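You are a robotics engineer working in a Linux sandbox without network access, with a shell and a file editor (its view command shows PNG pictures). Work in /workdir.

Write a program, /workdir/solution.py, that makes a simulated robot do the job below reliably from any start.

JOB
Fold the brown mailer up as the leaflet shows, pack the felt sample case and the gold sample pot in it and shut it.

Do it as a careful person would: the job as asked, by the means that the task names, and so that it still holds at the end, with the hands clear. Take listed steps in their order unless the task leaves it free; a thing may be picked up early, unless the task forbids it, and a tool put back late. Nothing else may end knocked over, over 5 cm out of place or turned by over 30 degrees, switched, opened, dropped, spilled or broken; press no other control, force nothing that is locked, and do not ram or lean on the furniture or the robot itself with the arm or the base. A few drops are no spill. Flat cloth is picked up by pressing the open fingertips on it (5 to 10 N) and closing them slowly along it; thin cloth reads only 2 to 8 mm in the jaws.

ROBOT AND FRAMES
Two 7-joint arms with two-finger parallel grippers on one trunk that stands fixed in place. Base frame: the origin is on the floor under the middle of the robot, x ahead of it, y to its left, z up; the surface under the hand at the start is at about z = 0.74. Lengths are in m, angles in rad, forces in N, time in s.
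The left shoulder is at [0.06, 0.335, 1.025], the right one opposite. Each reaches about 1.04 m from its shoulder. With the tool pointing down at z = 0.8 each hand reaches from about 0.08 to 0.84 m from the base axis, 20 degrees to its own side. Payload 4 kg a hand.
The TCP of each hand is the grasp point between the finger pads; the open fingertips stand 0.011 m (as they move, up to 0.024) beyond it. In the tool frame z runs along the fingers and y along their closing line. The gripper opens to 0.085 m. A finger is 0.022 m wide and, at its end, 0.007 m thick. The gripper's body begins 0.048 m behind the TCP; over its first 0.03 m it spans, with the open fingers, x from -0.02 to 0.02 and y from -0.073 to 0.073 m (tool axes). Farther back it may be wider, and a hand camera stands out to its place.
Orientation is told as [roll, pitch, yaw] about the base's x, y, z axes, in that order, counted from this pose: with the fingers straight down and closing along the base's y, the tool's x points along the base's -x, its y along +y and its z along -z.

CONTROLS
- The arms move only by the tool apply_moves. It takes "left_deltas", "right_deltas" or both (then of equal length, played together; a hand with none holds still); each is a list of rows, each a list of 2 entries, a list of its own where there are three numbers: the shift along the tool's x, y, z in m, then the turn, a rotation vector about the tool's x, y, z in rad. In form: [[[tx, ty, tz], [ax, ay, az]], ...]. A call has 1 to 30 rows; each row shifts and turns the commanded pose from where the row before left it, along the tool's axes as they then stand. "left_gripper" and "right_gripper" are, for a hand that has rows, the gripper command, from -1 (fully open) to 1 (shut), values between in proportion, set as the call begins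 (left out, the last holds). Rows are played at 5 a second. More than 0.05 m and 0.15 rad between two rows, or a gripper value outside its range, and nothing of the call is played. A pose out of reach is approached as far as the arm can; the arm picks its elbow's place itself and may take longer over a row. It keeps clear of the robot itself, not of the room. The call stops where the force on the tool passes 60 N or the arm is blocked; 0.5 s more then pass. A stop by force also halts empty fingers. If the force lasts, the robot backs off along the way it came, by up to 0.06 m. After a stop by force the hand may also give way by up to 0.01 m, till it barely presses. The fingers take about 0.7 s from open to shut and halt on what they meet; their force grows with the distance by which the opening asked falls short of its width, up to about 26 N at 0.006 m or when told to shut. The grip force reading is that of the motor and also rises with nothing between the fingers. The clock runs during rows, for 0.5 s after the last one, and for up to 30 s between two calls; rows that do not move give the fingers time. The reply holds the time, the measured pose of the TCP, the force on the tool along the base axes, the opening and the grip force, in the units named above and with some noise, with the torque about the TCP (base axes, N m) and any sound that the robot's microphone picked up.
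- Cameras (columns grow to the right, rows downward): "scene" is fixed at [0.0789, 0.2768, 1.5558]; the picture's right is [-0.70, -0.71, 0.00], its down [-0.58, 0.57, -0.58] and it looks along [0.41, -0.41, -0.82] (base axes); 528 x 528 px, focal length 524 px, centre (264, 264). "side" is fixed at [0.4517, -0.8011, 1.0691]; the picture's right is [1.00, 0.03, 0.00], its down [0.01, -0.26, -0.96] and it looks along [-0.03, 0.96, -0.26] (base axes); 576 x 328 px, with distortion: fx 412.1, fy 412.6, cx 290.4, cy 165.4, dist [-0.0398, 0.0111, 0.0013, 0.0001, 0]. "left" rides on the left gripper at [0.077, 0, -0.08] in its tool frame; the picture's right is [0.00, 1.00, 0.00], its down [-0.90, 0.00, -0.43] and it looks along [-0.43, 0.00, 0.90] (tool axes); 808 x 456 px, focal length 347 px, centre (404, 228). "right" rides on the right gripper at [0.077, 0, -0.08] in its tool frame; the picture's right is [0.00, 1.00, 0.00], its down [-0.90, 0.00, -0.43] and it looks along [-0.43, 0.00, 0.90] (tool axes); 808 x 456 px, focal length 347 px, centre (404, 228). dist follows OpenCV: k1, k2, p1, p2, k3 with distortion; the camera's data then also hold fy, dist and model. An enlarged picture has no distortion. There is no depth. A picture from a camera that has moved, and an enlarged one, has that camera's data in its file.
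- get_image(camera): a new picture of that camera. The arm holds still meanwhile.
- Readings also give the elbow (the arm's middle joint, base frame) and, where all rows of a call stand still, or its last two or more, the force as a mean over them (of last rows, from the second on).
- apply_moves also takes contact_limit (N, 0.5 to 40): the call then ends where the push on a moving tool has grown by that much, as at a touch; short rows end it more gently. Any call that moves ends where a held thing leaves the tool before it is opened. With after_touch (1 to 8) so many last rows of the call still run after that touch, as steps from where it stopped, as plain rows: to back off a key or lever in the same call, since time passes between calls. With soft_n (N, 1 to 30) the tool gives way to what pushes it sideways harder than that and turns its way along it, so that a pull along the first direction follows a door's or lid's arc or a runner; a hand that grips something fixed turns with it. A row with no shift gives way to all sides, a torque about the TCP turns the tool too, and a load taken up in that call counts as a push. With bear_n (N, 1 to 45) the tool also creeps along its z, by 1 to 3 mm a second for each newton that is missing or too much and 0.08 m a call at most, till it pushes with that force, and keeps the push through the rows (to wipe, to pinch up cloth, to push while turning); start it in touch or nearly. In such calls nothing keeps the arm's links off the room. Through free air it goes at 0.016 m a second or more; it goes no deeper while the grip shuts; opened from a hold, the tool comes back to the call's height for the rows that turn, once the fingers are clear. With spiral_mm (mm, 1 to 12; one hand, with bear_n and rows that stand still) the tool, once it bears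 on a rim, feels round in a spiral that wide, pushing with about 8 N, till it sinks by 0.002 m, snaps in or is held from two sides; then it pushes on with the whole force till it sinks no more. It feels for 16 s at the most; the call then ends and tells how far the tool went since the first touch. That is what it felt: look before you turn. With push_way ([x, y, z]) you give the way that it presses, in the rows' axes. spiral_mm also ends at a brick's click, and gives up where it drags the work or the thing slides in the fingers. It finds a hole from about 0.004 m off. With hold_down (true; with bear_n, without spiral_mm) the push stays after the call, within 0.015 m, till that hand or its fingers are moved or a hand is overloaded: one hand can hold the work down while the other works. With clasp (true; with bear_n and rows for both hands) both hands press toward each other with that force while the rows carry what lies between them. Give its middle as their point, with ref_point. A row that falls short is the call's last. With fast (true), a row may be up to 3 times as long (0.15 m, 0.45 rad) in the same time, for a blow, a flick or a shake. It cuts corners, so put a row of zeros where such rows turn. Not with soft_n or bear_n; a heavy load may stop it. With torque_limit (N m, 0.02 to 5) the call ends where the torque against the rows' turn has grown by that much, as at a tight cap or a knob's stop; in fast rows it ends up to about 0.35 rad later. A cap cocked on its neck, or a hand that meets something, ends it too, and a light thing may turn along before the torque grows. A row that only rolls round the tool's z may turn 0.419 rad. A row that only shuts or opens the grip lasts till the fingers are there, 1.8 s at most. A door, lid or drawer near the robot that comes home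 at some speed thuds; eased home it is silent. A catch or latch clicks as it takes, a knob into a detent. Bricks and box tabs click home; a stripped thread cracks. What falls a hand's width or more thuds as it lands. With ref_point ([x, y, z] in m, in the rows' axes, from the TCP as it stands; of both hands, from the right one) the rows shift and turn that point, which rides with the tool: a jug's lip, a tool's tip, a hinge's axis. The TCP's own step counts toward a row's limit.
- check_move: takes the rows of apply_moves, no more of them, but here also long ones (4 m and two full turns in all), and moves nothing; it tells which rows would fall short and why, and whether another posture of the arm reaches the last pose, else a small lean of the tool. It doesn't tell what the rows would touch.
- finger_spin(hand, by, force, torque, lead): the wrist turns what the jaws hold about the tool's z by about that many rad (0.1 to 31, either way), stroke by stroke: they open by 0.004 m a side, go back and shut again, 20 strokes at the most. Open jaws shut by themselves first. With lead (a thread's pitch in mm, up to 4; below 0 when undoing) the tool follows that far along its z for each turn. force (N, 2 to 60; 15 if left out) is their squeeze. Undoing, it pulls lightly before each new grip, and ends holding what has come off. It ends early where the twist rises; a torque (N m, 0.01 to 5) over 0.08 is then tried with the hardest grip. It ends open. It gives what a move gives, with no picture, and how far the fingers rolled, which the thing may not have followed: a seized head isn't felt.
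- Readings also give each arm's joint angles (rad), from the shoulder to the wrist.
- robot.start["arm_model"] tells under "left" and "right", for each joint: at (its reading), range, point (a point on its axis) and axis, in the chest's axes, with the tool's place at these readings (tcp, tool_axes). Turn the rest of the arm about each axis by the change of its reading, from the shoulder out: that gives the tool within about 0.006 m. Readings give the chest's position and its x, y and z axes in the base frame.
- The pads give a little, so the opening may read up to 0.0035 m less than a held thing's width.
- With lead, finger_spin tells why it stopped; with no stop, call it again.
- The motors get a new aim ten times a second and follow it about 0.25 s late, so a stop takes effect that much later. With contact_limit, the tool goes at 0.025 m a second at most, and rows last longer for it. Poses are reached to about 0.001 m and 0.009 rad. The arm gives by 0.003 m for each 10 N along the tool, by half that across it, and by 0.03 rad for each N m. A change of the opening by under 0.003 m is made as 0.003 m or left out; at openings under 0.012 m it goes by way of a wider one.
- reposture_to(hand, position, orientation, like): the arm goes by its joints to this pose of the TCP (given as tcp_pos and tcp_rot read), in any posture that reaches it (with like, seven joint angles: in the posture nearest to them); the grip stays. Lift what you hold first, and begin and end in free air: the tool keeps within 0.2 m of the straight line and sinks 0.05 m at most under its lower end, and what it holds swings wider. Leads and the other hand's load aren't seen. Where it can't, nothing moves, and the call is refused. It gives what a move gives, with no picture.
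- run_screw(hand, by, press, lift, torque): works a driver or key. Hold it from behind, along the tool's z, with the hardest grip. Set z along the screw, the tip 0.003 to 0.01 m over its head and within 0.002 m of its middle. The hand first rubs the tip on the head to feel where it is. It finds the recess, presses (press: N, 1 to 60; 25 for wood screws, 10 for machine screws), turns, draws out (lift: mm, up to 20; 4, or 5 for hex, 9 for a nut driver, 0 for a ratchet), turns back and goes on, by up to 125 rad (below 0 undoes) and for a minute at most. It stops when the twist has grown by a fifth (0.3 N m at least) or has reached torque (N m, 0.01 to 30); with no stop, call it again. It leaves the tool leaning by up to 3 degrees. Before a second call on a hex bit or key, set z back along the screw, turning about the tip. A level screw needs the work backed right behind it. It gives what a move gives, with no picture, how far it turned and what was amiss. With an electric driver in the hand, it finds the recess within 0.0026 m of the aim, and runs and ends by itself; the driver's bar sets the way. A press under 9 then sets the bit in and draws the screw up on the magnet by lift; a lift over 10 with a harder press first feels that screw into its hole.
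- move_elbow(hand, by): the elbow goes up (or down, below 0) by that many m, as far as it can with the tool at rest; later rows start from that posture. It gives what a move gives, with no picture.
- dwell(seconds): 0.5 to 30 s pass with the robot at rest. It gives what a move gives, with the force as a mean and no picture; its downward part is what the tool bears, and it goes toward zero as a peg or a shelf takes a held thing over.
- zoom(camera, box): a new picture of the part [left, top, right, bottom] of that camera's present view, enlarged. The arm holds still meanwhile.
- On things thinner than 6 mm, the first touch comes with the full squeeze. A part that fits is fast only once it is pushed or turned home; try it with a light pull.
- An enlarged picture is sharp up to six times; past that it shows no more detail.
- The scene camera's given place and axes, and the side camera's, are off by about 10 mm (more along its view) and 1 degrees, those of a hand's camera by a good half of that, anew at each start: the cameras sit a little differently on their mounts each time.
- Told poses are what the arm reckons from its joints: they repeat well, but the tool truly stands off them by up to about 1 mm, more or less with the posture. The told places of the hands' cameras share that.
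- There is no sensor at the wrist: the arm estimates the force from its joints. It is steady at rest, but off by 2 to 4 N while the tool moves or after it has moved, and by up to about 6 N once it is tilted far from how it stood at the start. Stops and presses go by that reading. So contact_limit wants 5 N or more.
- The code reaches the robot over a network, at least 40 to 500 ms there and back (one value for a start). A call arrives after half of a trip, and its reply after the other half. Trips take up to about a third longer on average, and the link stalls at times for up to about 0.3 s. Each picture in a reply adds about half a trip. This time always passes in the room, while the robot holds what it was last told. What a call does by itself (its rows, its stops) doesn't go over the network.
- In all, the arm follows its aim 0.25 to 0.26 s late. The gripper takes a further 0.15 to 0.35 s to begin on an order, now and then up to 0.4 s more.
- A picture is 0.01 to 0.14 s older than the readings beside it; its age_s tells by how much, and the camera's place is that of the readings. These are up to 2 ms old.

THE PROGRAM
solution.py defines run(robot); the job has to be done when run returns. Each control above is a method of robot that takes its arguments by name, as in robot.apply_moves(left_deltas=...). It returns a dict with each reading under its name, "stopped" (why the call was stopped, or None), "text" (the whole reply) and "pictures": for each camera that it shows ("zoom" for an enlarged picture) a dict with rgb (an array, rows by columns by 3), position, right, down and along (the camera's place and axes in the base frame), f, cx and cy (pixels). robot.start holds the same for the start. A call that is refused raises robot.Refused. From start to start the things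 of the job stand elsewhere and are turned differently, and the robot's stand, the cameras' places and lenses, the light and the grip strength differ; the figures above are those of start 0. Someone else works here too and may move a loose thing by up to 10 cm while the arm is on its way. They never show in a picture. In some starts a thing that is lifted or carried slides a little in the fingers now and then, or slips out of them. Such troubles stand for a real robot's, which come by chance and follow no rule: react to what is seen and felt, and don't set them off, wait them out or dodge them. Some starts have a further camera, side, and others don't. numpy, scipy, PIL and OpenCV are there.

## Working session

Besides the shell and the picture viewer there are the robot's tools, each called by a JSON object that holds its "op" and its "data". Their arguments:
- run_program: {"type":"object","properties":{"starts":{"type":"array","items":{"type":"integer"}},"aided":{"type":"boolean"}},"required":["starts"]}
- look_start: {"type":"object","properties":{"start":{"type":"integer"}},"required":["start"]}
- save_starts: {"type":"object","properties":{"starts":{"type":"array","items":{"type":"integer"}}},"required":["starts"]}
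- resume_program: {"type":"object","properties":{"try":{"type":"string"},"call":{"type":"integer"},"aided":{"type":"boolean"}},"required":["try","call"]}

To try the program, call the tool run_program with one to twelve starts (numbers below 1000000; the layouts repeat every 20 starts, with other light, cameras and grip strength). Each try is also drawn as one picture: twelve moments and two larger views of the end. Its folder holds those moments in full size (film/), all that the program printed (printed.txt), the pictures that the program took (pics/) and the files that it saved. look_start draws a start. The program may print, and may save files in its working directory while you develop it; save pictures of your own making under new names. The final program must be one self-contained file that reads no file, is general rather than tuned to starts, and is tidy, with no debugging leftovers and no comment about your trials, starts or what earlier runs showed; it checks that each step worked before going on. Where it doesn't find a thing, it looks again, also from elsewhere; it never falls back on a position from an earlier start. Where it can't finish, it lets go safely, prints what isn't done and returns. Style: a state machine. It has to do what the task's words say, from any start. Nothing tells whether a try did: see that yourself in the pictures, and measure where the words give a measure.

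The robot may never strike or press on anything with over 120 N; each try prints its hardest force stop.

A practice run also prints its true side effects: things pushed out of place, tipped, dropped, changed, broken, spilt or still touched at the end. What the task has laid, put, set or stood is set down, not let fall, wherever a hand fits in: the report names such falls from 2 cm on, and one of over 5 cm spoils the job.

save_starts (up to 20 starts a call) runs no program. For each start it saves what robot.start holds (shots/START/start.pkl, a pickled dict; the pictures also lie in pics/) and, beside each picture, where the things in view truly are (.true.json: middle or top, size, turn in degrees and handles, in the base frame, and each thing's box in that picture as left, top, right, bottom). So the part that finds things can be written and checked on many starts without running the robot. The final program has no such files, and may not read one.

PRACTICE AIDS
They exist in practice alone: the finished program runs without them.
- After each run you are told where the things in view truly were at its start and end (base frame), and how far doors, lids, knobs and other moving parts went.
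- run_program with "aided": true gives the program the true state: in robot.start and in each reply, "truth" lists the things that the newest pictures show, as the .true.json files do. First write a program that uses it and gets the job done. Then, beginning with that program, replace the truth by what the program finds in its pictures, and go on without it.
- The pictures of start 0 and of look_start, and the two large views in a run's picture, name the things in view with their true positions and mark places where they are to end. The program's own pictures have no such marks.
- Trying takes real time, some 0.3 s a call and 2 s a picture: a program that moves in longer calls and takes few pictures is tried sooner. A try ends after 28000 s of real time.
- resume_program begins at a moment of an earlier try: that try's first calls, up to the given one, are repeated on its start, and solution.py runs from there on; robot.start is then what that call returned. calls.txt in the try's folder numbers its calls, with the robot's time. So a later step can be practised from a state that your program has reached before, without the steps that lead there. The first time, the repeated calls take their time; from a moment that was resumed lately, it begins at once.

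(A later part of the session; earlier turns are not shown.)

{"op": "run_program", "data": {"starts": [309,310,311,312,313,314,318,319], "aided": true}}

```text
start 309: the program ran to its end; ended at 918 s after 580 calls; force stops 0; side effects: none; picture: runs/044_start309/film.png
truly, at the start (base frame, m): brown mailer middle [0.5, 0.042, 0.741], turned -124.0 degrees; felt sample case middle [0.378, 0.26, 0.748], turned -16.0 degrees; brown mailer inside top [0.504, 0.039, 0.743], turned -124.0 degrees; gold sample pot middle [0.423, -0.209, 0.748], turned -97.0 degrees; brown mailer left front ear middle [0.493, 0.184, 0.741], turned to -0.0 degrees (shut 90.0, open 0.0); brown mailer left wall top middle [0.586, 0.172, 0.741], turned to 0.0 degrees (shut 90.0, open 0.0); brown mailer left inner wall middle [0.604, 0.198, 0.741], turned to 0.0 degrees (shut 90.0, open 0.0); brown mailer left outer wall middle [0.568, 0.144, 0.741], turned to -0.0 degrees (shut 90.0, open 0.0); brown mailer front wall middle [0.429, 0.089, 0.741], turned to 0.0 degrees (shut 90.0, open 0.0); brown mailer right inner wall middle [0.396, -0.115, 0.741], turned to 0.0 degrees (shut 90.0, open 0.0); brown mailer left back ear middle [0.634, 0.091, 0.741], turned to 0.0 degrees (shut 90.0, open 0.0); brown mailer right wall top middle [0.414, -0.088, 0.741], turned to 0.0 degrees (shut 90.0, open 0.0); brown mailer right back ear middle [0.507, -0.101, 0.741], turned to 0.0 degrees (shut 90.0, open 0.0); brown mailer right outer wall middle [0.432, -0.061, 0.741], turned to -0.0 degrees (shut 90.0, open 0.0); brown mailer right lid wing middle [0.586, -0.139, 0.741], turned to 0.0 degrees (shut 90.0, open 0.0); brown mailer back wall middle [0.572, -0.006, 0.741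], turned to -0.0 degrees (shut 90.0, open 0.0)
truly, at the end (base frame, m): brown mailer middle [0.486, -0.049, 0.742], turned -82.0 degrees; felt sample case middle [0.378, 0.26, 0.748], turned -16.0 degrees; brown mailer inside top [0.49, -0.048, 0.743], turned -82.0 degrees; gold sample pot middle [0.356, -0.326, 0.748], turned -89.0 degrees; brown mailer left lid wing middle [0.552, 0.064, 0.854], turned to 0.1 degrees (shut 90.0, open 0.0); brown mailer tuck flap middle [0.581, -0.036, 0.932], turned to 3.6 degrees (shut 90.0, open 0.0); brown mailer right lid wing middle [0.577, -0.141, 0.854], turned to 7.1 degrees (shut 90.0, open 0.0); brown mailer lid middle [0.566, -0.038, 0.853], turned to -0.1 degrees (shut 90.0, open 0.0); brown mailer left front ear middle [0.399, 0.051, 0.768], turned to -32.6 degrees (shut 90.0, open 0.0); brown mailer right front ear middle [0.464, -0.145, 0.772], turned to 85.5 degrees (shut 90.0, open 0.0); brown mailer left back ear middle [0.544, 0.072, 0.767], turned to -27.9 degrees (shut 90.0, open 0.0); brown mailer right wall top middle [0.506, -0.2, 0.754], turned to 70.8 degrees (shut 90.0, open 0.0); brown mailer left wall top middle [0.466, 0.106, 0.742], turned to 0.1 degrees (shut 90.0, open 0.0); brown mailer left outer wall middle [0.47, 0.073, 0.742], turned to 0.0 degrees (shut 90.0, open 0.0); brown mailer left inner wall middle [0.461, 0.138, 0.742], turned to 0.2 degrees (shut 90.0, open 0.0); brown mailer right inner wall middle [0.502, -0.172, 0.752], turned to 110.7 degrees (shut 90.0, open 0.0)
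truly, parts that move: brown mailer left front ear turns from 90 (shut) to 0 (open) degrees: -0 at the start, -78.9 to 0.1 on the way, -32.6 at the end; brown mailer left wall top turns from 90 (shut) to 0 (open) degrees: 0 at the start, -0.6 to 0.5 on the way, 0.1 at the end; brown mailer left inner wall turns from 90 (shut) to 0 (open) degrees: 0 at the start, -0.1 to 0.7 on the way, 0.2 at the end; brown mailer left outer wall turns from 90 (shut) to 0 (open) degrees: -0 at the start, -0.5 to 3.9 on the way, 0 at the end; brown mailer front wall turns from 90 (shut) to 0 (open) degrees: 0 at the start, 0 to 161.7 on the way, 83.7 at the end; brown mailer right inner wall turns from 90 (shut) to 0 (open) degrees: 0 at the start, -36.1 to 117.6 on the way, 110.7 at the end; brown mailer left back ear turns from 90 (shut) to 0 (open) degrees: 0 at the start, -71.8 to 0.4 on the way, -27.9 at the end; brown mailer right wall top turns from 90 (shut) to 0 (open) degrees: 0 at the start, -3.4 to 86.1 on the way, 70.8 at the end
Trouble at 'make room': the gold sample pot is not in the fingers
Trouble at 'roll the right wall in': the tabs did not click
Trouble at 'roll the right wall in': the side wall does not come off the table
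Trouble at 'roll the right wall in': the tabs did not click
Trouble at 'raise the front wall': the mailer does not get to its place
Trouble at 'roll the right wall in': the side wall does not come off the table
Not done: roll the right wall in, fold the left ears in, roll the left wall in, pack the felt sample case, pack the gold sample pot, stand the lid up, fold the wings in, bend the tuck flap, shut the lid.

start 310: the program ran to its end; ended at 954 s after 540 calls; force stops 0; side effects: none; picture: runs/044_start310/film.png
truly, at the start (base frame, m): brown mailer middle [0.403, -0.023, 0.741], turned -57.0 degrees; felt sample case middle [0.456, 0.281, 0.748], turned -84.0 degrees; brown mailer inside top [0.407, -0.021, 0.743], turned -57.0 degrees; gold sample pot middle [0.414, -0.253, 0.748], turned -86.0 degrees; brown mailer left lid wing middle [0.492, 0.157, 0.741], turned to 0.0 degrees (shut 90.0, open 0.0); brown mailer lid middle [0.547, 0.069, 0.741], turned to -0.0 degrees (shut 90.0, open 0.0); brown mailer tuck flap middle [0.615, 0.113, 0.741], turned to -0.0 degrees (shut 90.0, open 0.0); brown mailer left back ear middle [0.413, 0.12, 0.741], turned to 0.0 degrees (shut 90.0, open 0.0); brown mailer right inner wall middle [0.505, -0.181, 0.741], turned to 0.0 degrees (shut 90.0, open 0.0); brown mailer right wall top middle [0.487, -0.154, 0.741], turned to 0.0 degrees (shut 90.0, open 0.0); brown mailer back wall middle [0.476, 0.024, 0.741], turned to -0.0 degrees (shut 90.0, open 0.0); brown mailer right outer wall middle [0.47, -0.126, 0.741], turned to -0.0 degrees (shut 90.0, open 0.0); brown mailer right front ear middle [0.394, -0.165, 0.741], turned to -0.0 degrees (shut 90.0, open 0.0); mailer leaflet middle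 [0.749, -0.194, 0.873], turned -92.0 degrees; brown mailer left outer wall middle [0.337, 0.081, 0.741], turned to -0.0 degrees (shut 90.0, open 0.0); brown mailer right back ear middle [0.537, -0.074, 0.741], turned to 0.0 degrees (shut 90.0, open 0.0)
truly, at the end (base frame, m): brown mailer middle [0.424, -0.053, 0.741], turned -90.0 degrees; felt sample case middle [0.444, -0.024, 0.751], turned -163.0 degrees; brown mailer inside top [0.428, -0.053, 0.743], turned -90.0 degrees; gold sample pot middle [0.456, -0.093, 0.751], turned -47.0 degrees; brown mailer right wall top middle [0.423, -0.144, 0.801], turned to 87.2 degrees (shut 90.0, open 0.0); brown mailer left wall top middle [0.424, 0.037, 0.8], turned to 90.7 degrees (shut 90.0, open 0.0); brown mailer right outer wall middle [0.423, -0.147, 0.771], turned to 89.5 degrees (shut 90.0, open 0.0); brown mailer left outer wall middle [0.424, 0.04, 0.771], turned to 89.5 degrees (shut 90.0, open 0.0); brown mailer right lid wing middle [0.424, -0.135, 0.776], turned to 91.1 degrees (shut 90.0, open 0.0); brown mailer left lid wing middle [0.425, 0.027, 0.777], turned to 94.2 degrees (shut 90.0, open 0.0); brown mailer right inner wall middle [0.423, -0.14, 0.772], turned to 92.1 degrees (shut 90.0, open 0.0); brown mailer left inner wall middle [0.424, 0.033, 0.771], turned to 88.7 degrees (shut 90.0, open 0.0); brown mailer right front ear middle [0.391, -0.143, 0.77], turned to 89.5 degrees (shut 90.0, open 0.0); brown mailer right back ear middle [0.454, -0.144, 0.769], turned to 89.5 degrees (shut 90.0, open 0.0); brown mailer left front ear middle [0.392, 0.037, 0.77], turned to 89.5 degrees (shut 90.0, open 0.0); brown mailer lid middle [0.424, -0.053, 0.798], turned to 91.2 degrees (shut 90.0, open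 0.0)
truly, parts that move: brown mailer left lid wing turns from 90 (shut) to 0 (open) degrees: 0 at the start, -0.8 to 172 on the way, 94.2 at the end; brown mailer lid turns from 90 (shut) to 0 (open) degrees: -0 at the start, -21.6 to 91.2 on the way, 91.2 at the end; brown mailer tuck flap turns from 90 (shut) to 0 (open) degrees: -0 at the start, -28.6 to 115.4 on the way, 88.4 at the end; brown mailer left back ear turns from 90 (shut) to 0 (open) degrees: 0 at the start, -78 to 132.7 on the way, 89.5 at the end; brown mailer right inner wall turns from 90 (shut) to 0 (open) degrees: 0 at the start, -12.9 to 111.8 on the way, 92.1 at the end; brown mailer right wall top turns from 90 (shut) to 0 (open) degrees: 0 at the start, -3.4 to 94.9 on the way, 87.2 at the end; brown mailer back wall turns from 90 (shut) to 0 (open) degrees: -0 at the start, -0 to 162.9 on the way, 91.2 at the end; brown mailer right outer wall turns from 90 (shut) to 0 (open) degrees: -0 at the start, -0.1 to 91.4 on the way, 89.5 at the end
Trouble at 'bend the tuck flap': stopped in row 10 (left hand): the arm was blocked (arm near the other arm); the commanded pose is now the measured one
Trouble in letting go: the right hand does not reach
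Done: the mailer is folded, packed and shut.

start 311: the program ran to its end; ended at 1574 s after 865 calls; force stops 0; side effects: none; picture: runs/044_start311/film.png
truly, at the start (base frame, m): brown mailer middle [0.409, 0.033, 0.741], turned -64.0 degrees; felt sample case middle [0.542, 0.312, 0.748], turned -83.0 degrees; brown mailer inside top [0.412, 0.035, 0.743], turned -64.0 degrees; gold sample pot middle [0.489, -0.285, 0.748], turned 68.0 degrees; brown mailer right inner wall middle [0.491, -0.136, 0.741], turned to 0.0 degrees (shut 90.0, open 0.0); brown mailer right wall top middle [0.477, -0.107, 0.741], turned to 0.0 degrees (shut 90.0, open 0.0); brown mailer right outer wall middle [0.463, -0.077, 0.741], turned to -0.0 degrees (shut 90.0, open 0.0); brown mailer right front ear middle [0.383, -0.107, 0.741], turned to -0.0 degrees (shut 90.0, open 0.0); brown mailer right back ear middle [0.535, -0.033, 0.741], turned to 0.0 degrees (shut 90.0, open 0.0); brown mailer left lid wing middle [0.517, 0.201, 0.741], turned to 0.0 degrees (shut 90.0, open 0.0); brown mailer left back ear middle [0.434, 0.174, 0.741], turned to 0.0 degrees (shut 90.0, open 0.0); brown mailer right lid wing middle [0.608, 0.015, 0.741], turned to 0.0 degrees (shut 90.0, open 0.0); brown mailer front wall middle [0.332, -0.005, 0.741], turned to 0.0 degrees (shut 90.0, open 0.0); brown mailer left wall top middle [0.34, 0.173, 0.741], turned to 0.0 degrees (shut 90.0, open 0.0); brown mailer left inner wall middle [0.326, 0.202, 0.741], turned to 0.0 degrees (shut 90.0, open 0.0); brown mailer lid middle [0.562, 0.108, 0.741], turned to -0.0 degrees (shut 90.0, open 0.0)
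truly, at the end (base frame, m): brown mailer middle [0.457, -0.048, 0.741], turned -92.0 degrees; felt sample case middle [0.457, -0.019, 0.751], turned -163.0 degrees; gold sample pot middle [0.458, -0.085, 0.751], turned 88.0 degrees; brown mailer left wall top middle [0.46, 0.042, 0.8], turned to 91.0 degrees (shut 90.0, open 0.0); brown mailer right wall top middle [0.453, -0.138, 0.801], turned to 86.2 degrees (shut 90.0, open 0.0); brown mailer left lid wing middle [0.46, 0.032, 0.777], turned to 94.4 degrees (shut 90.0, open 0.0); brown mailer left outer wall middle [0.46, 0.045, 0.771], turned to 89.5 degrees (shut 90.0, open 0.0); brown mailer right lid wing middle [0.454, -0.129, 0.777], turned to 91.2 degrees (shut 90.0, open 0.0); brown mailer right outer wall middle [0.453, -0.141, 0.771], turned to 89.5 degrees (shut 90.0, open 0.0); brown mailer left inner wall middle [0.46, 0.038, 0.771], turned to 88.3 degrees (shut 90.0, open 0.0); brown mailer right inner wall middle [0.453, -0.134, 0.772], turned to 93.1 degrees (shut 90.0, open 0.0); brown mailer left front ear middle [0.428, 0.043, 0.77], turned to 89.5 degrees (shut 90.0, open 0.0); brown mailer right front ear middle [0.421, -0.137, 0.77], turned to 89.5 degrees (shut 90.0, open 0.0); brown mailer right back ear middle [0.484, -0.139, 0.769], turned to 89.5 degrees (shut 90.0, open 0.0); brown mailer lid middle [0.457, -0.048, 0.799], turned to 90.4 degrees (shut 90.0, open 0.0); brown mailer back wall middle [0.513, -0.05, 0.771], turned to 91.1 degrees (shut 90.0, open 0.0)
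truly, parts that move: brown mailer right inner wall turns from 90 (shut) to 0 (open) degrees: 0 at the start, -33 to 128.1 on the way, 93.1 at the end; brown mailer right wall top turns from 90 (shut) to 0 (open) degrees: 0 at the start, -3.4 to 95 on the way, 86.2 at the end; brown mailer right outer wall turns from 90 (shut) to 0 (open) degrees: -0 at the start, -0.1 to 91.8 on the way, 89.5 at the end; brown mailer right front ear turns from 90 (shut) to 0 (open) degrees: -0 at the start, -78.2 to 160.3 on the way, 89.5 at the end; brown mailer right back ear turns from 90 (shut) to 0 (open) degrees: 0 at the start, -72.2 to 137.2 on the way, 89.5 at the end; brown mailer left lid wing turns from 90 (shut) to 0 (open) degrees: 0 at the start, -1.5 to 172 on the way, 94.4 at the end; brown mailer left back ear turns from 90 (shut) to 0 (open) degrees: 0 at the start, -72.2 to 134.1 on the way, 89.5 at the end; brown mailer right lid wing turns from 90 (shut) to 0 (open) degrees: 0 at the start, 0 to 172 on the way, 91.2 at the end
Trouble at 'roll the right wall in': the tabs did not click
Trouble at 'roll the right wall in': the side wall does not come off the table
Trouble at 'roll the right wall in': the side wall does not come off the table
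Trouble at 'raise the front wall': the mailer does not get to its place
Done: the mailer is folded, packed and shut.

start 312: the program ran to its end; ended at 916 s after 599 calls; force stops 1, the hardest at 60 N; side effects: none; picture: runs/044_start312/film.png
truly, at the start (base frame, m): brown mailer middle [0.422, -0.026, 0.741], turned -71.0 degrees; felt sample case middle [0.457, 0.21, 0.748], turned -44.0 degrees; brown mailer inside top [0.426, -0.025, 0.743], turned -71.0 degrees; gold sample pot middle [0.309, -0.205, 0.748], turned 91.0 degrees; brown mailer left lid wing middle [0.549, 0.129, 0.741], turned to 0.0 degrees (shut 90.0, open 0.0); brown mailer left back ear middle [0.464, 0.111, 0.741], turned to 0.0 degrees (shut 90.0, open 0.0); brown mailer lid middle [0.583, 0.031, 0.741], turned to -0.0 degrees (shut 90.0, open 0.0); brown mailer right inner wall middle [0.485, -0.203, 0.741], turned to 0.0 degrees (shut 90.0, open 0.0); brown mailer back wall middle [0.503, 0.003, 0.741], turned to -0.0 degrees (shut 90.0, open 0.0); brown mailer left outer wall middle [0.381, 0.09, 0.741], turned to -0.0 degrees (shut 90.0, open 0.0); brown mailer left wall top middle [0.37, 0.121, 0.741], turned to 0.0 degrees (shut 90.0, open 0.0); brown mailer left inner wall middle [0.359, 0.152, 0.741], turned to 0.0 degrees (shut 90.0, open 0.0); brown mailer tuck flap middle [0.659, 0.058, 0.741], turned to -0.0 degrees (shut 90.0, open 0.0); brown mailer right wall top middle [0.474, -0.173, 0.741], turned to 0.0 degrees (shut 90.0, open 0.0); brown mailer right outer wall middle [0.463, -0.142, 0.741], turned to -0.0 degrees (shut 90.0, open 0.0); brown mailer right back ear middle [0.54, -0.106, 0.741], turned to 0.0 degrees (shut 90.0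, open 0.0)
truly, at the end (base frame, m): brown mailer middle [0.466, -0.056, 0.741], turned -94.0 degrees; felt sample case middle [0.47, -0.027, 0.751], turned -164.0 degrees; brown mailer inside top [0.47, -0.056, 0.743], turned -94.0 degrees; gold sample pot middle [0.465, -0.093, 0.751], turned 125.0 degrees; brown mailer left wall top middle [0.472, 0.034, 0.8], turned to 90.5 degrees (shut 90.0, open 0.0); brown mailer right wall top middle [0.46, -0.146, 0.801], turned to 87.7 degrees (shut 90.0, open 0.0); brown mailer left outer wall middle [0.472, 0.038, 0.771], turned to 89.5 degrees (shut 90.0, open 0.0); brown mailer left lid wing middle [0.471, 0.025, 0.777], turned to 92.6 degrees (shut 90.0, open 0.0); brown mailer right outer wall middle [0.46, -0.149, 0.771], turned to 89.5 degrees (shut 90.0, open 0.0); brown mailer right lid wing middle [0.461, -0.137, 0.776], turned to 90.7 degrees (shut 90.0, open 0.0); brown mailer left inner wall middle [0.471, 0.031, 0.771], turned to 88.8 degrees (shut 90.0, open 0.0); brown mailer right inner wall middle [0.46, -0.142, 0.772], turned to 91.6 degrees (shut 90.0, open 0.0); brown mailer left front ear middle [0.44, 0.036, 0.77], turned to 89.5 degrees (shut 90.0, open 0.0); brown mailer right front ear middle [0.428, -0.143, 0.77], turned to 89.5 degrees (shut 90.0, open 0.0); brown mailer right back ear middle [0.491, -0.147, 0.769], turned to 89.5 degrees (shut 90.0, open 0.0); brown mailer lid middle [0.466, -0.056, 0.798], turned to 91.3 degrees (shut 90.0, open 0.0)
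truly, parts that move: brown mailer left lid wing turns from 90 (shut) to 0 (open) degrees: 0 at the start, -1.3 to 172 on the way, 92.6 at the end; brown mailer left back ear turns from 90 (shut) to 0 (open) degrees: 0 at the start, -74.2 to 133.3 on the way, 89.5 at the end; brown mailer lid turns from 90 (shut) to 0 (open) degrees: -0 at the start, -24.8 to 91.3 on the way, 91.3 at the end; brown mailer right inner wall turns from 90 (shut) to 0 (open) degrees: 0 at the start, -14 to 117.7 on the way, 91.6 at the end; brown mailer back wall turns from 90 (shut) to 0 (open) degrees: -0 at the start, -0 to 162.8 on the way, 91.1 at the end; brown mailer left outer wall turns from 90 (shut) to 0 (open) degrees: -0 at the start, -0.5 to 90.4 on the way, 89.5 at the end; brown mailer left wall top turns from 90 (shut) to 0 (open) degrees: 0 at the start, -3.5 to 98.6 on the way, 90.5 at the end; brown mailer left inner wall turns from 90 (shut) to 0 (open) degrees: 0 at the start, -12.7 to 108 on the way, 88.8 at the end
Trouble at 'roll the right wall in': stopped in row 2 (left hand): the force on the tool passed its limit at 60 N (the readings are from after the stop); the commanded pose is now the measured one
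Done: the mailer is folded, packed and shut.

start 313: the program ran to its end; ended at 942 s after 628 calls; force stops 0; side effects: none; picture: runs/044_start313/film.png
truly, at the start (base frame, m): brown mailer middle [0.432, 0.033, 0.741], turned -78.0 degrees; felt sample case middle [0.355, 0.298, 0.748], turned -63.0 degrees; brown mailer inside top [0.436, 0.034, 0.743], turned -78.0 degrees; gold sample pot middle [0.47, -0.259, 0.748], turned -22.0 degrees; brown mailer right inner wall middle [0.47, -0.151, 0.741], turned to 0.0 degrees (shut 90.0, open 0.0); brown mailer right wall top middle [0.463, -0.119, 0.741], turned to 0.0 degrees (shut 90.0, open 0.0); brown mailer right outer wall middle [0.457, -0.087, 0.741], turned to -0.0 degrees (shut 90.0, open 0.0); brown mailer right back ear middle [0.538, -0.062, 0.741], turned to 0.0 degrees (shut 90.0, open 0.0); brown mailer right front ear middle [0.372, -0.096, 0.741], turned to -0.0 degrees (shut 90.0, open 0.0); brown mailer left lid wing middle [0.578, 0.17, 0.741], turned to 0.0 degrees (shut 90.0, open 0.0); brown mailer left back ear middle [0.491, 0.163, 0.741], turned to 0.0 degrees (shut 90.0, open 0.0); brown mailer right lid wing middle [0.621, -0.033, 0.741], turned to 0.0 degrees (shut 90.0, open 0.0); brown mailer left inner wall middle [0.393, 0.218, 0.741], turned to 0.0 degrees (shut 90.0, open 0.0); brown mailer left wall top middle [0.4, 0.186, 0.741], turned to 0.0 degrees (shut 90.0, open 0.0); brown mailer left outer wall middle [0.407, 0.154, 0.741], turned to -0.0 degrees (shut 90.0, open 0.0); brown mailer back wall middle [0.516, 0.051, 0.741], turned to -0.0 degrees (shut 90.0, open 0.0)
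truly, at the end (base frame, m): brown mailer middle [0.457, -0.058, 0.741], turned -89.0 degrees; felt sample case middle [0.459, -0.031, 0.751], turned -159.0 degrees; brown mailer inside top [0.461, -0.058, 0.743], turned -89.0 degrees; gold sample pot middle [0.46, -0.097, 0.751], turned 16.0 degrees; brown mailer left wall top middle [0.456, 0.032, 0.801], turned to 90.4 degrees (shut 90.0, open 0.0); brown mailer right wall top middle [0.459, -0.148, 0.801], turned to 81.9 degrees (shut 90.0, open 0.0); brown mailer left outer wall middle [0.456, 0.036, 0.771], turned to 89.5 degrees (shut 90.0, open 0.0); brown mailer left lid wing middle [0.457, 0.024, 0.777], turned to 91.8 degrees (shut 90.0, open 0.0); brown mailer right outer wall middle [0.459, -0.151, 0.771], turned to 89.6 degrees (shut 90.0, open 0.0); brown mailer right lid wing middle [0.459, -0.14, 0.776], turned to 90.3 degrees (shut 90.0, open 0.0); brown mailer right inner wall middle [0.458, -0.144, 0.772], turned to 97.3 degrees (shut 90.0, open 0.0); brown mailer left inner wall middle [0.456, 0.029, 0.771], turned to 88.9 degrees (shut 90.0, open 0.0); brown mailer left front ear middle [0.424, 0.032, 0.77], turned to 89.5 degrees (shut 90.0, open 0.0); brown mailer right front ear middle [0.427, -0.148, 0.77], turned to 89.5 degrees (shut 90.0, open 0.0); brown mailer right back ear middle [0.49, -0.147, 0.769], turned to 89.5 degrees (shut 90.0, open 0.0); brown mailer lid middle [0.458, -0.058, 0.798], turned to 91.2 degrees (shut 90.0, open 0.0)
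truly, parts that move: brown mailer right inner wall turns from 90 (shut) to 0 (open) degrees: 0 at the start, -36.6 to 120.6 on the way, 97.3 at the end; brown mailer right wall top turns from 90 (shut) to 0 (open) degrees: 0 at the start, -3.4 to 95 on the way, 81.9 at the end; brown mailer right outer wall turns from 90 (shut) to 0 (open) degrees: -0 at the start, -0.1 to 92.1 on the way, 89.6 at the end; brown mailer right back ear turns from 90 (shut) to 0 (open) degrees: 0 at the start, -71.1 to 129.5 on the way, 89.5 at the end; brown mailer right front ear turns from 90 (shut) to 0 (open) degrees: -0 at the start, -78.4 to 140.7 on the way, 89.5 at the end; brown mailer left lid wing turns from 90 (shut) to 0 (open) degrees: 0 at the start, -0.5 to 172 on the way, 91.8 at the end; brown mailer left back ear turns from 90 (shut) to 0 (open) degrees: 0 at the start, -71.1 to 131.8 on the way, 89.5 at the end; brown mailer right lid wing turns from 90 (shut) to 0 (open) degrees: 0 at the start, 0 to 172 on the way, 90.3 at the end
Trouble at 'roll the right wall in': the tabs did not click
Trouble at 'pack the felt sample case': the felt sample case is not in the fingers
Done: the mailer is folded, packed and shut.

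start 314: the program ran to its end; ended at 869 s after 569 calls; force stops 1, the hardest at 60 N; side effects: none; picture: runs/044_start314/film.png
truly, at the start (base frame, m): brown mailer middle [0.466, -0.018, 0.741], turned -97.0 degrees; felt sample case middle [0.491, 0.345, 0.748], turned 49.0 degrees; brown mailer inside top [0.47, -0.018, 0.743], turned -97.0 degrees; gold sample pot middle [0.425, -0.306, 0.748], turned 153.0 degrees; brown mailer right inner wall middle [0.445, -0.205, 0.741], turned to 0.0 degrees (shut 90.0, open 0.0); brown mailer right wall top middle [0.448, -0.173, 0.741], turned to 0.0 degrees (shut 90.0, open 0.0); brown mailer right outer wall middle [0.452, -0.14, 0.741], turned to -0.0 degrees (shut 90.0, open 0.0); brown mailer right back ear middle [0.537, -0.142, 0.741], turned to 0.0 degrees (shut 90.0, open 0.0); brown mailer left inner wall middle [0.488, 0.169, 0.741], turned to 0.0 degrees (shut 90.0, open 0.0); brown mailer right front ear middle [0.369, -0.122, 0.741], turned to -0.0 degrees (shut 90.0, open 0.0); brown mailer left wall top middle [0.485, 0.137, 0.741], turned to 0.0 degrees (shut 90.0, open 0.0); brown mailer right lid wing middle [0.625, -0.141, 0.741], turned to 0.0 degrees (shut 90.0, open 0.0); brown mailer left outer wall middle [0.481, 0.104, 0.741], turned to -0.0 degrees (shut 90.0, open 0.0); brown mailer left front ear middle [0.396, 0.106, 0.741], turned to -0.0 degrees (shut 90.0, open 0.0); brown mailer left back ear middle [0.564, 0.086, 0.741], turned to 0.0 degrees (shut 90.0, open 0.0); brown mailer back wall middle [0.552, -0.028, 0.741], turned to -0.0 degrees (shut 90.0, open 0.0)
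truly, at the end (base frame, m): brown mailer middle [0.461, -0.039, 0.741], turned -74.0 degrees; felt sample case middle [0.491, 0.345, 0.748], turned 49.0 degrees; brown mailer inside top [0.465, -0.038, 0.743], turned -74.0 degrees; gold sample pot middle [0.395, -0.315, 0.748], turned 153.0 degrees; brown mailer left lid wing middle [0.509, 0.083, 0.854], turned to 0.1 degrees (shut 90.0, open 0.0); brown mailer tuck flap middle [0.552, -0.013, 0.932], turned to 3.2 degrees (shut 90.0, open 0.0); brown mailer lid middle [0.538, -0.017, 0.853], turned to 0.1 degrees (shut 90.0, open 0.0); brown mailer right lid wing middle [0.563, -0.117, 0.855], turned to 9.5 degrees (shut 90.0, open 0.0); brown mailer left front ear middle [0.358, 0.047, 0.767], turned to -32.6 degrees (shut 90.0, open 0.0); brown mailer right front ear middle [0.451, -0.138, 0.774], turned to 85.0 degrees (shut 90.0, open 0.0); brown mailer left back ear middle [0.501, 0.089, 0.767], turned to -28.2 degrees (shut 90.0, open 0.0); brown mailer left wall top middle [0.418, 0.111, 0.742], turned to 0.0 degrees (shut 90.0, open 0.0); brown mailer left inner wall middle [0.409, 0.142, 0.742], turned to 0.2 degrees (shut 90.0, open 0.0); brown mailer left outer wall middle [0.427, 0.079, 0.742], turned to 0.3 degrees (shut 90.0, open 0.0); brown mailer right wall top middle [0.503, -0.185, 0.755], turned to 69.8 degrees (shut 90.0, open 0.0); brown mailer right inner wall middle [0.495, -0.158, 0.753], turned to 111.7 degrees (shut 90.0, open 0.0)
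truly, parts that move: brown mailer right inner wall turns from 90 (shut) to 0 (open) degrees: 0 at the start, -14 to 119.6 on the way, 111.7 at the end; brown mailer right wall top turns from 90 (shut) to 0 (open) degrees: 0 at the start, -3.3 to 85.8 on the way, 69.8 at the end; brown mailer right outer wall turns from 90 (shut) to 0 (open) degrees: -0 at the start, -0.1 to 91.4 on the way, 10.1 at the end; brown mailer right back ear turns from 90 (shut) to 0 (open) degrees: 0 at the start, -71.1 to 144.1 on the way, 75.5 at the end; brown mailer left inner wall turns from 90 (shut) to 0 (open) degrees: 0 at the start, 0 to 2.6 on the way, 0.2 at the end; brown mailer right front ear turns from 90 (shut) to 0 (open) degrees: -0 at the start, -77 to 162.4 on the way, 85 at the end; brown mailer left wall top turns from 90 (shut) to 0 (open) degrees: 0 at the start, -0.6 to 1.5 on the way, 0 at the end; brown mailer right lid wing turns from 90 (shut) to 0 (open) degrees: 0 at the start, -14.8 to 44.9 on the way, 9.5 at the end
Trouble at 'roll the right wall in': the tabs did not click
Trouble at 'roll the right wall in': the fingers meet something above the table
Trouble at 'roll the right wall in': the side wall does not come off the table
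Trouble at 'raise the front wall': the mailer does not get to its place
Trouble at 'raise the front wall': stopped in row 14 (left hand): the force on the tool passed its limit at 60 N (the readings are from after the stop); the commanded pose is now the measured one
Trouble at 'fold the right ears in': an ear did not stay
Trouble at 'roll the right wall in': the side wall does not come off the table
Not done: roll the right wall in, fold the left ears in, roll the left wall in, pack the felt sample case, pack the gold sample pot, stand the lid up, fold the wings in, bend the tuck flap, shut the lid.

start 318: the program ran to its end; ended at 839 s after 524 calls; force stops 0; side effects: none; picture: runs/044_start318/film.png
truly, at the start (base frame, m): brown mailer middle [0.368, 0.025, 0.741], turned -118.0 degrees; felt sample case middle [0.583, 0.209, 0.748], turned -159.0 degrees; brown mailer inside top [0.372, 0.023, 0.743], turned -118.0 degrees; gold sample pot middle [0.372, -0.242, 0.748], turned -160.0 degrees; brown mailer right lid wing middle [0.47, -0.147, 0.741], turned to 0.0 degrees (shut 90.0, open 0.0); brown mailer right back ear middle [0.389, -0.116, 0.741], turned to 0.0 degrees (shut 90.0, open 0.0); brown mailer tuck flap middle [0.59, -0.093, 0.741], turned to -0.0 degrees (shut 90.0, open 0.0); brown mailer lid middle [0.518, -0.055, 0.741], turned to -0.0 degrees (shut 90.0, open 0.0); brown mailer back wall middle [0.444, -0.015, 0.741], turned to -0.0 degrees (shut 90.0, open 0.0); brown mailer left inner wall middle [0.456, 0.191, 0.741], turned to 0.0 degrees (shut 90.0, open 0.0); brown mailer right wall top middle [0.295, -0.113, 0.741], turned to 0.0 degrees (shut 90.0, open 0.0); brown mailer right outer wall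 middle [0.31, -0.084, 0.741], turned to -0.0 degrees (shut 90.0, open 0.0); brown mailer right inner wall middle [0.28, -0.141, 0.741], turned to 0.0 degrees (shut 90.0, open 0.0); brown mailer left wall top middle [0.441, 0.163, 0.741], turned to 0.0 degrees (shut 90.0, open 0.0); brown mailer left outer wall middle [0.426, 0.134, 0.741], turned to -0.0 degrees (shut 90.0, open 0.0); brown mailer left lid wing middle [0.568, 0.036, 0.741], turned to 0.0 degrees (shut 90.0, open 0.0)
truly, at the end (base frame, m): brown mailer middle [0.462, -0.047, 0.741], turned -88.0 degrees; gold sample pot middle [0.465, -0.088, 0.751], turned -120.0 degrees; brown mailer right wall top middle [0.464, -0.137, 0.801], turned to 85.2 degrees (shut 90.0, open 0.0); brown mailer left wall top middle [0.459, 0.043, 0.8], turned to 90.7 degrees (shut 90.0, open 0.0); brown mailer left outer wall middle [0.459, 0.046, 0.771], turned to 89.5 degrees (shut 90.0, open 0.0); brown mailer right outer wall middle [0.464, -0.141, 0.771], turned to 89.5 degrees (shut 90.0, open 0.0); brown mailer right lid wing middle [0.464, -0.129, 0.776], turned to 90.6 degrees (shut 90.0, open 0.0); brown mailer left lid wing middle [0.46, 0.034, 0.777], turned to 92.0 degrees (shut 90.0, open 0.0); brown mailer right inner wall middle [0.464, -0.134, 0.772], turned to 94.1 degrees (shut 90.0, open 0.0); brown mailer left inner wall middle [0.459, 0.039, 0.771], turned to 88.6 degrees (shut 90.0, open 0.0); brown mailer right front ear middle [0.432, -0.138, 0.77], turned to 89.5 degrees (shut 90.0, open 0.0); brown mailer left front ear middle [0.427, 0.042, 0.77], turned to 89.5 degrees (shut 90.0, open 0.0); brown mailer right back ear middle [0.495, -0.136, 0.769], turned to 89.5 degrees (shut 90.0, open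 0.0); brown mailer lid middle [0.462, -0.047, 0.798], turned to 91.2 degrees (shut 90.0, open 0.0); brown mailer back wall middle [0.517, -0.046, 0.771], turned to 91.2 degrees (shut 90.0, open 0.0); brown mailer front wall middle [0.405, -0.049, 0.771], turned to 89.2 degrees (shut 90.0, open 0.0)
truly, parts that move: brown mailer right lid wing turns from 90 (shut) to 0 (open) degrees: 0 at the start, 0 to 172 on the way, 90.6 at the end; brown mailer right back ear turns from 90 (shut) to 0 (open) degrees: 0 at the start, -75.4 to 129.4 on the way, 89.5 at the end; brown mailer tuck flap turns from 90 (shut) to 0 (open) degrees: -0 at the start, -26.6 to 118.2 on the way, 88.4 at the end; brown mailer lid turns from 90 (shut) to 0 (open) degrees: -0 at the start, -24 to 91.2 on the way, 91.2 at the end; brown mailer back wall turns from 90 (shut) to 0 (open) degrees: -0 at the start, -0 to 162.9 on the way, 91.2 at the end; brown mailer left inner wall turns from 90 (shut) to 0 (open) degrees: 0 at the start, -11.5 to 107.5 on the way, 88.6 at the end; brown mailer right wall top turns from 90 (shut) to 0 (open) degrees: 0 at the start, -3.4 to 95 on the way, 85.2 at the end; brown mailer right outer wall turns from 90 (shut) to 0 (open) degrees: -0 at the start, -0.1 to 91.4 on the way, 89.5 at the end
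Done: the mailer is folded, packed and shut.

start 319: the program ran to its end; ended at 865 s after 549 calls; force stops 0; side effects: none; picture: runs/044_start319/film.png
truly, at the start (base frame, m): brown mailer middle [0.463, 0.068, 0.741], turned -67.0 degrees; felt sample case middle [0.516, 0.362, 0.748], turned 41.0 degrees; brown mailer inside top [0.467, 0.069, 0.743], turned -67.0 degrees; gold sample pot middle [0.634, -0.088, 0.748], turned 35.0 degrees; brown mailer right inner wall middle [0.536, -0.106, 0.741], turned to 0.0 degrees (shut 90.0, open 0.0); brown mailer right wall top middle [0.523, -0.076, 0.741], turned to 0.0 degrees (shut 90.0, open 0.0); brown mailer right outer wall middle [0.511, -0.046, 0.741], turned to -0.0 degrees (shut 90.0, open 0.0); brown mailer right front ear middle [0.429, -0.071, 0.741], turned to -0.0 degrees (shut 90.0, open 0.0); brown mailer left lid wing middle [0.581, 0.229, 0.741], turned to 0.0 degrees (shut 90.0, open 0.0); brown mailer left back ear middle [0.497, 0.206, 0.741], turned to 0.0 degrees (shut 90.0, open 0.0); brown mailer left inner wall middle [0.39, 0.241, 0.741], turned to 0.0 degrees (shut 90.0, open 0.0); brown mailer right back ear middle [0.585, -0.006, 0.741], turned to 0.0 degrees (shut 90.0, open 0.0); brown mailer left wall top middle [0.403, 0.211, 0.741], turned to 0.0 degrees (shut 90.0, open 0.0); brown mailer left outer wall middle [0.415, 0.181, 0.741], turned to -0.0 degrees (shut 90.0, open 0.0); brown mailer front wall middle [0.384, 0.035, 0.741], turned to 0.0 degrees (shut 90.0, open 0.0); brown mailer right lid wing middle [0.661, 0.038, 0.741], turned to 0.0 degrees (shut 90.0, open 0.0)
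truly, at the end (base frame, m): brown mailer middle [0.456, -0.033, 0.741], turned -87.0 degrees; brown mailer left wall top middle [0.452, 0.057, 0.801], turned to 84.1 degrees (shut 90.0, open 0.0); brown mailer right wall top middle [0.46, -0.123, 0.801], turned to 81.1 degrees (shut 90.0, open 0.0); brown mailer left outer wall middle [0.451, 0.06, 0.771], turned to 89.6 degrees (shut 90.0, open 0.0); brown mailer right lid wing middle [0.46, -0.115, 0.776], turned to 90.7 degrees (shut 90.0, open 0.0); brown mailer left lid wing middle [0.453, 0.048, 0.777], turned to 92.2 degrees (shut 90.0, open 0.0); brown mailer right outer wall middle [0.46, -0.127, 0.771], turned to 89.6 degrees (shut 90.0, open 0.0); brown mailer right inner wall middle [0.46, -0.12, 0.773], turned to 98.2 degrees (shut 90.0, open 0.0); brown mailer left inner wall middle [0.452, 0.053, 0.772], turned to 95.2 degrees (shut 90.0, open 0.0); brown mailer right front ear middle [0.428, -0.125, 0.77], turned to 89.5 degrees (shut 90.0, open 0.0); brown mailer left front ear middle [0.42, 0.055, 0.77], turned to 89.5 degrees (shut 90.0, open 0.0); brown mailer right back ear middle [0.491, -0.122, 0.769], turned to 89.5 degrees (shut 90.0, open 0.0); brown mailer lid middle [0.456, -0.033, 0.798], turned to 91.2 degrees (shut 90.0, open 0.0); brown mailer back wall middle [0.512, -0.031, 0.771], turned to 91.2 degrees (shut 90.0, open 0.0); brown mailer front wall middle [0.399, -0.036, 0.771], turned to 89.2 degrees (shut 90.0, open 0.0); brown mailer tuck flap middle [0.402, -0.036, 0.77], turned to 88.3 degrees (shut 90.0, open 0.0)
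truly, parts that move: brown mailer right inner wall turns from 90 (shut) to 0 (open) degrees: 0 at the start, -13.1 to 118.8 on the way, 98.2 at the end; brown mailer right wall top turns from 90 (shut) to 0 (open) degrees: 0 at the start, -3.6 to 95.1 on the way, 81.1 at the end; brown mailer right outer wall turns from 90 (shut) to 0 (open) degrees: -0 at the start, -0.1 to 92.4 on the way, 89.6 at the end; brown mailer right front ear turns from 90 (shut) to 0 (open) degrees: -0 at the start, -78.8 to 142.5 on the way, 89.5 at the end; brown mailer left lid wing turns from 90 (shut) to 0 (open) degrees: 0 at the start, -1.5 to 172 on the way, 92.2 at the end; brown mailer left back ear turns from 90 (shut) to 0 (open) degrees: 0 at the start, -64.3 to 131.1 on the way, 89.5 at the end; brown mailer left inner wall turns from 90 (shut) to 0 (open) degrees: 0 at the start, -21.3 to 110 on the way, 95.2 at the end; brown mailer right back ear turns from 90 (shut) to 0 (open) degrees: 0 at the start, -64.3 to 128 on the way, 89.5 at the end
Done: the mailer is folded, packed and shut.
```

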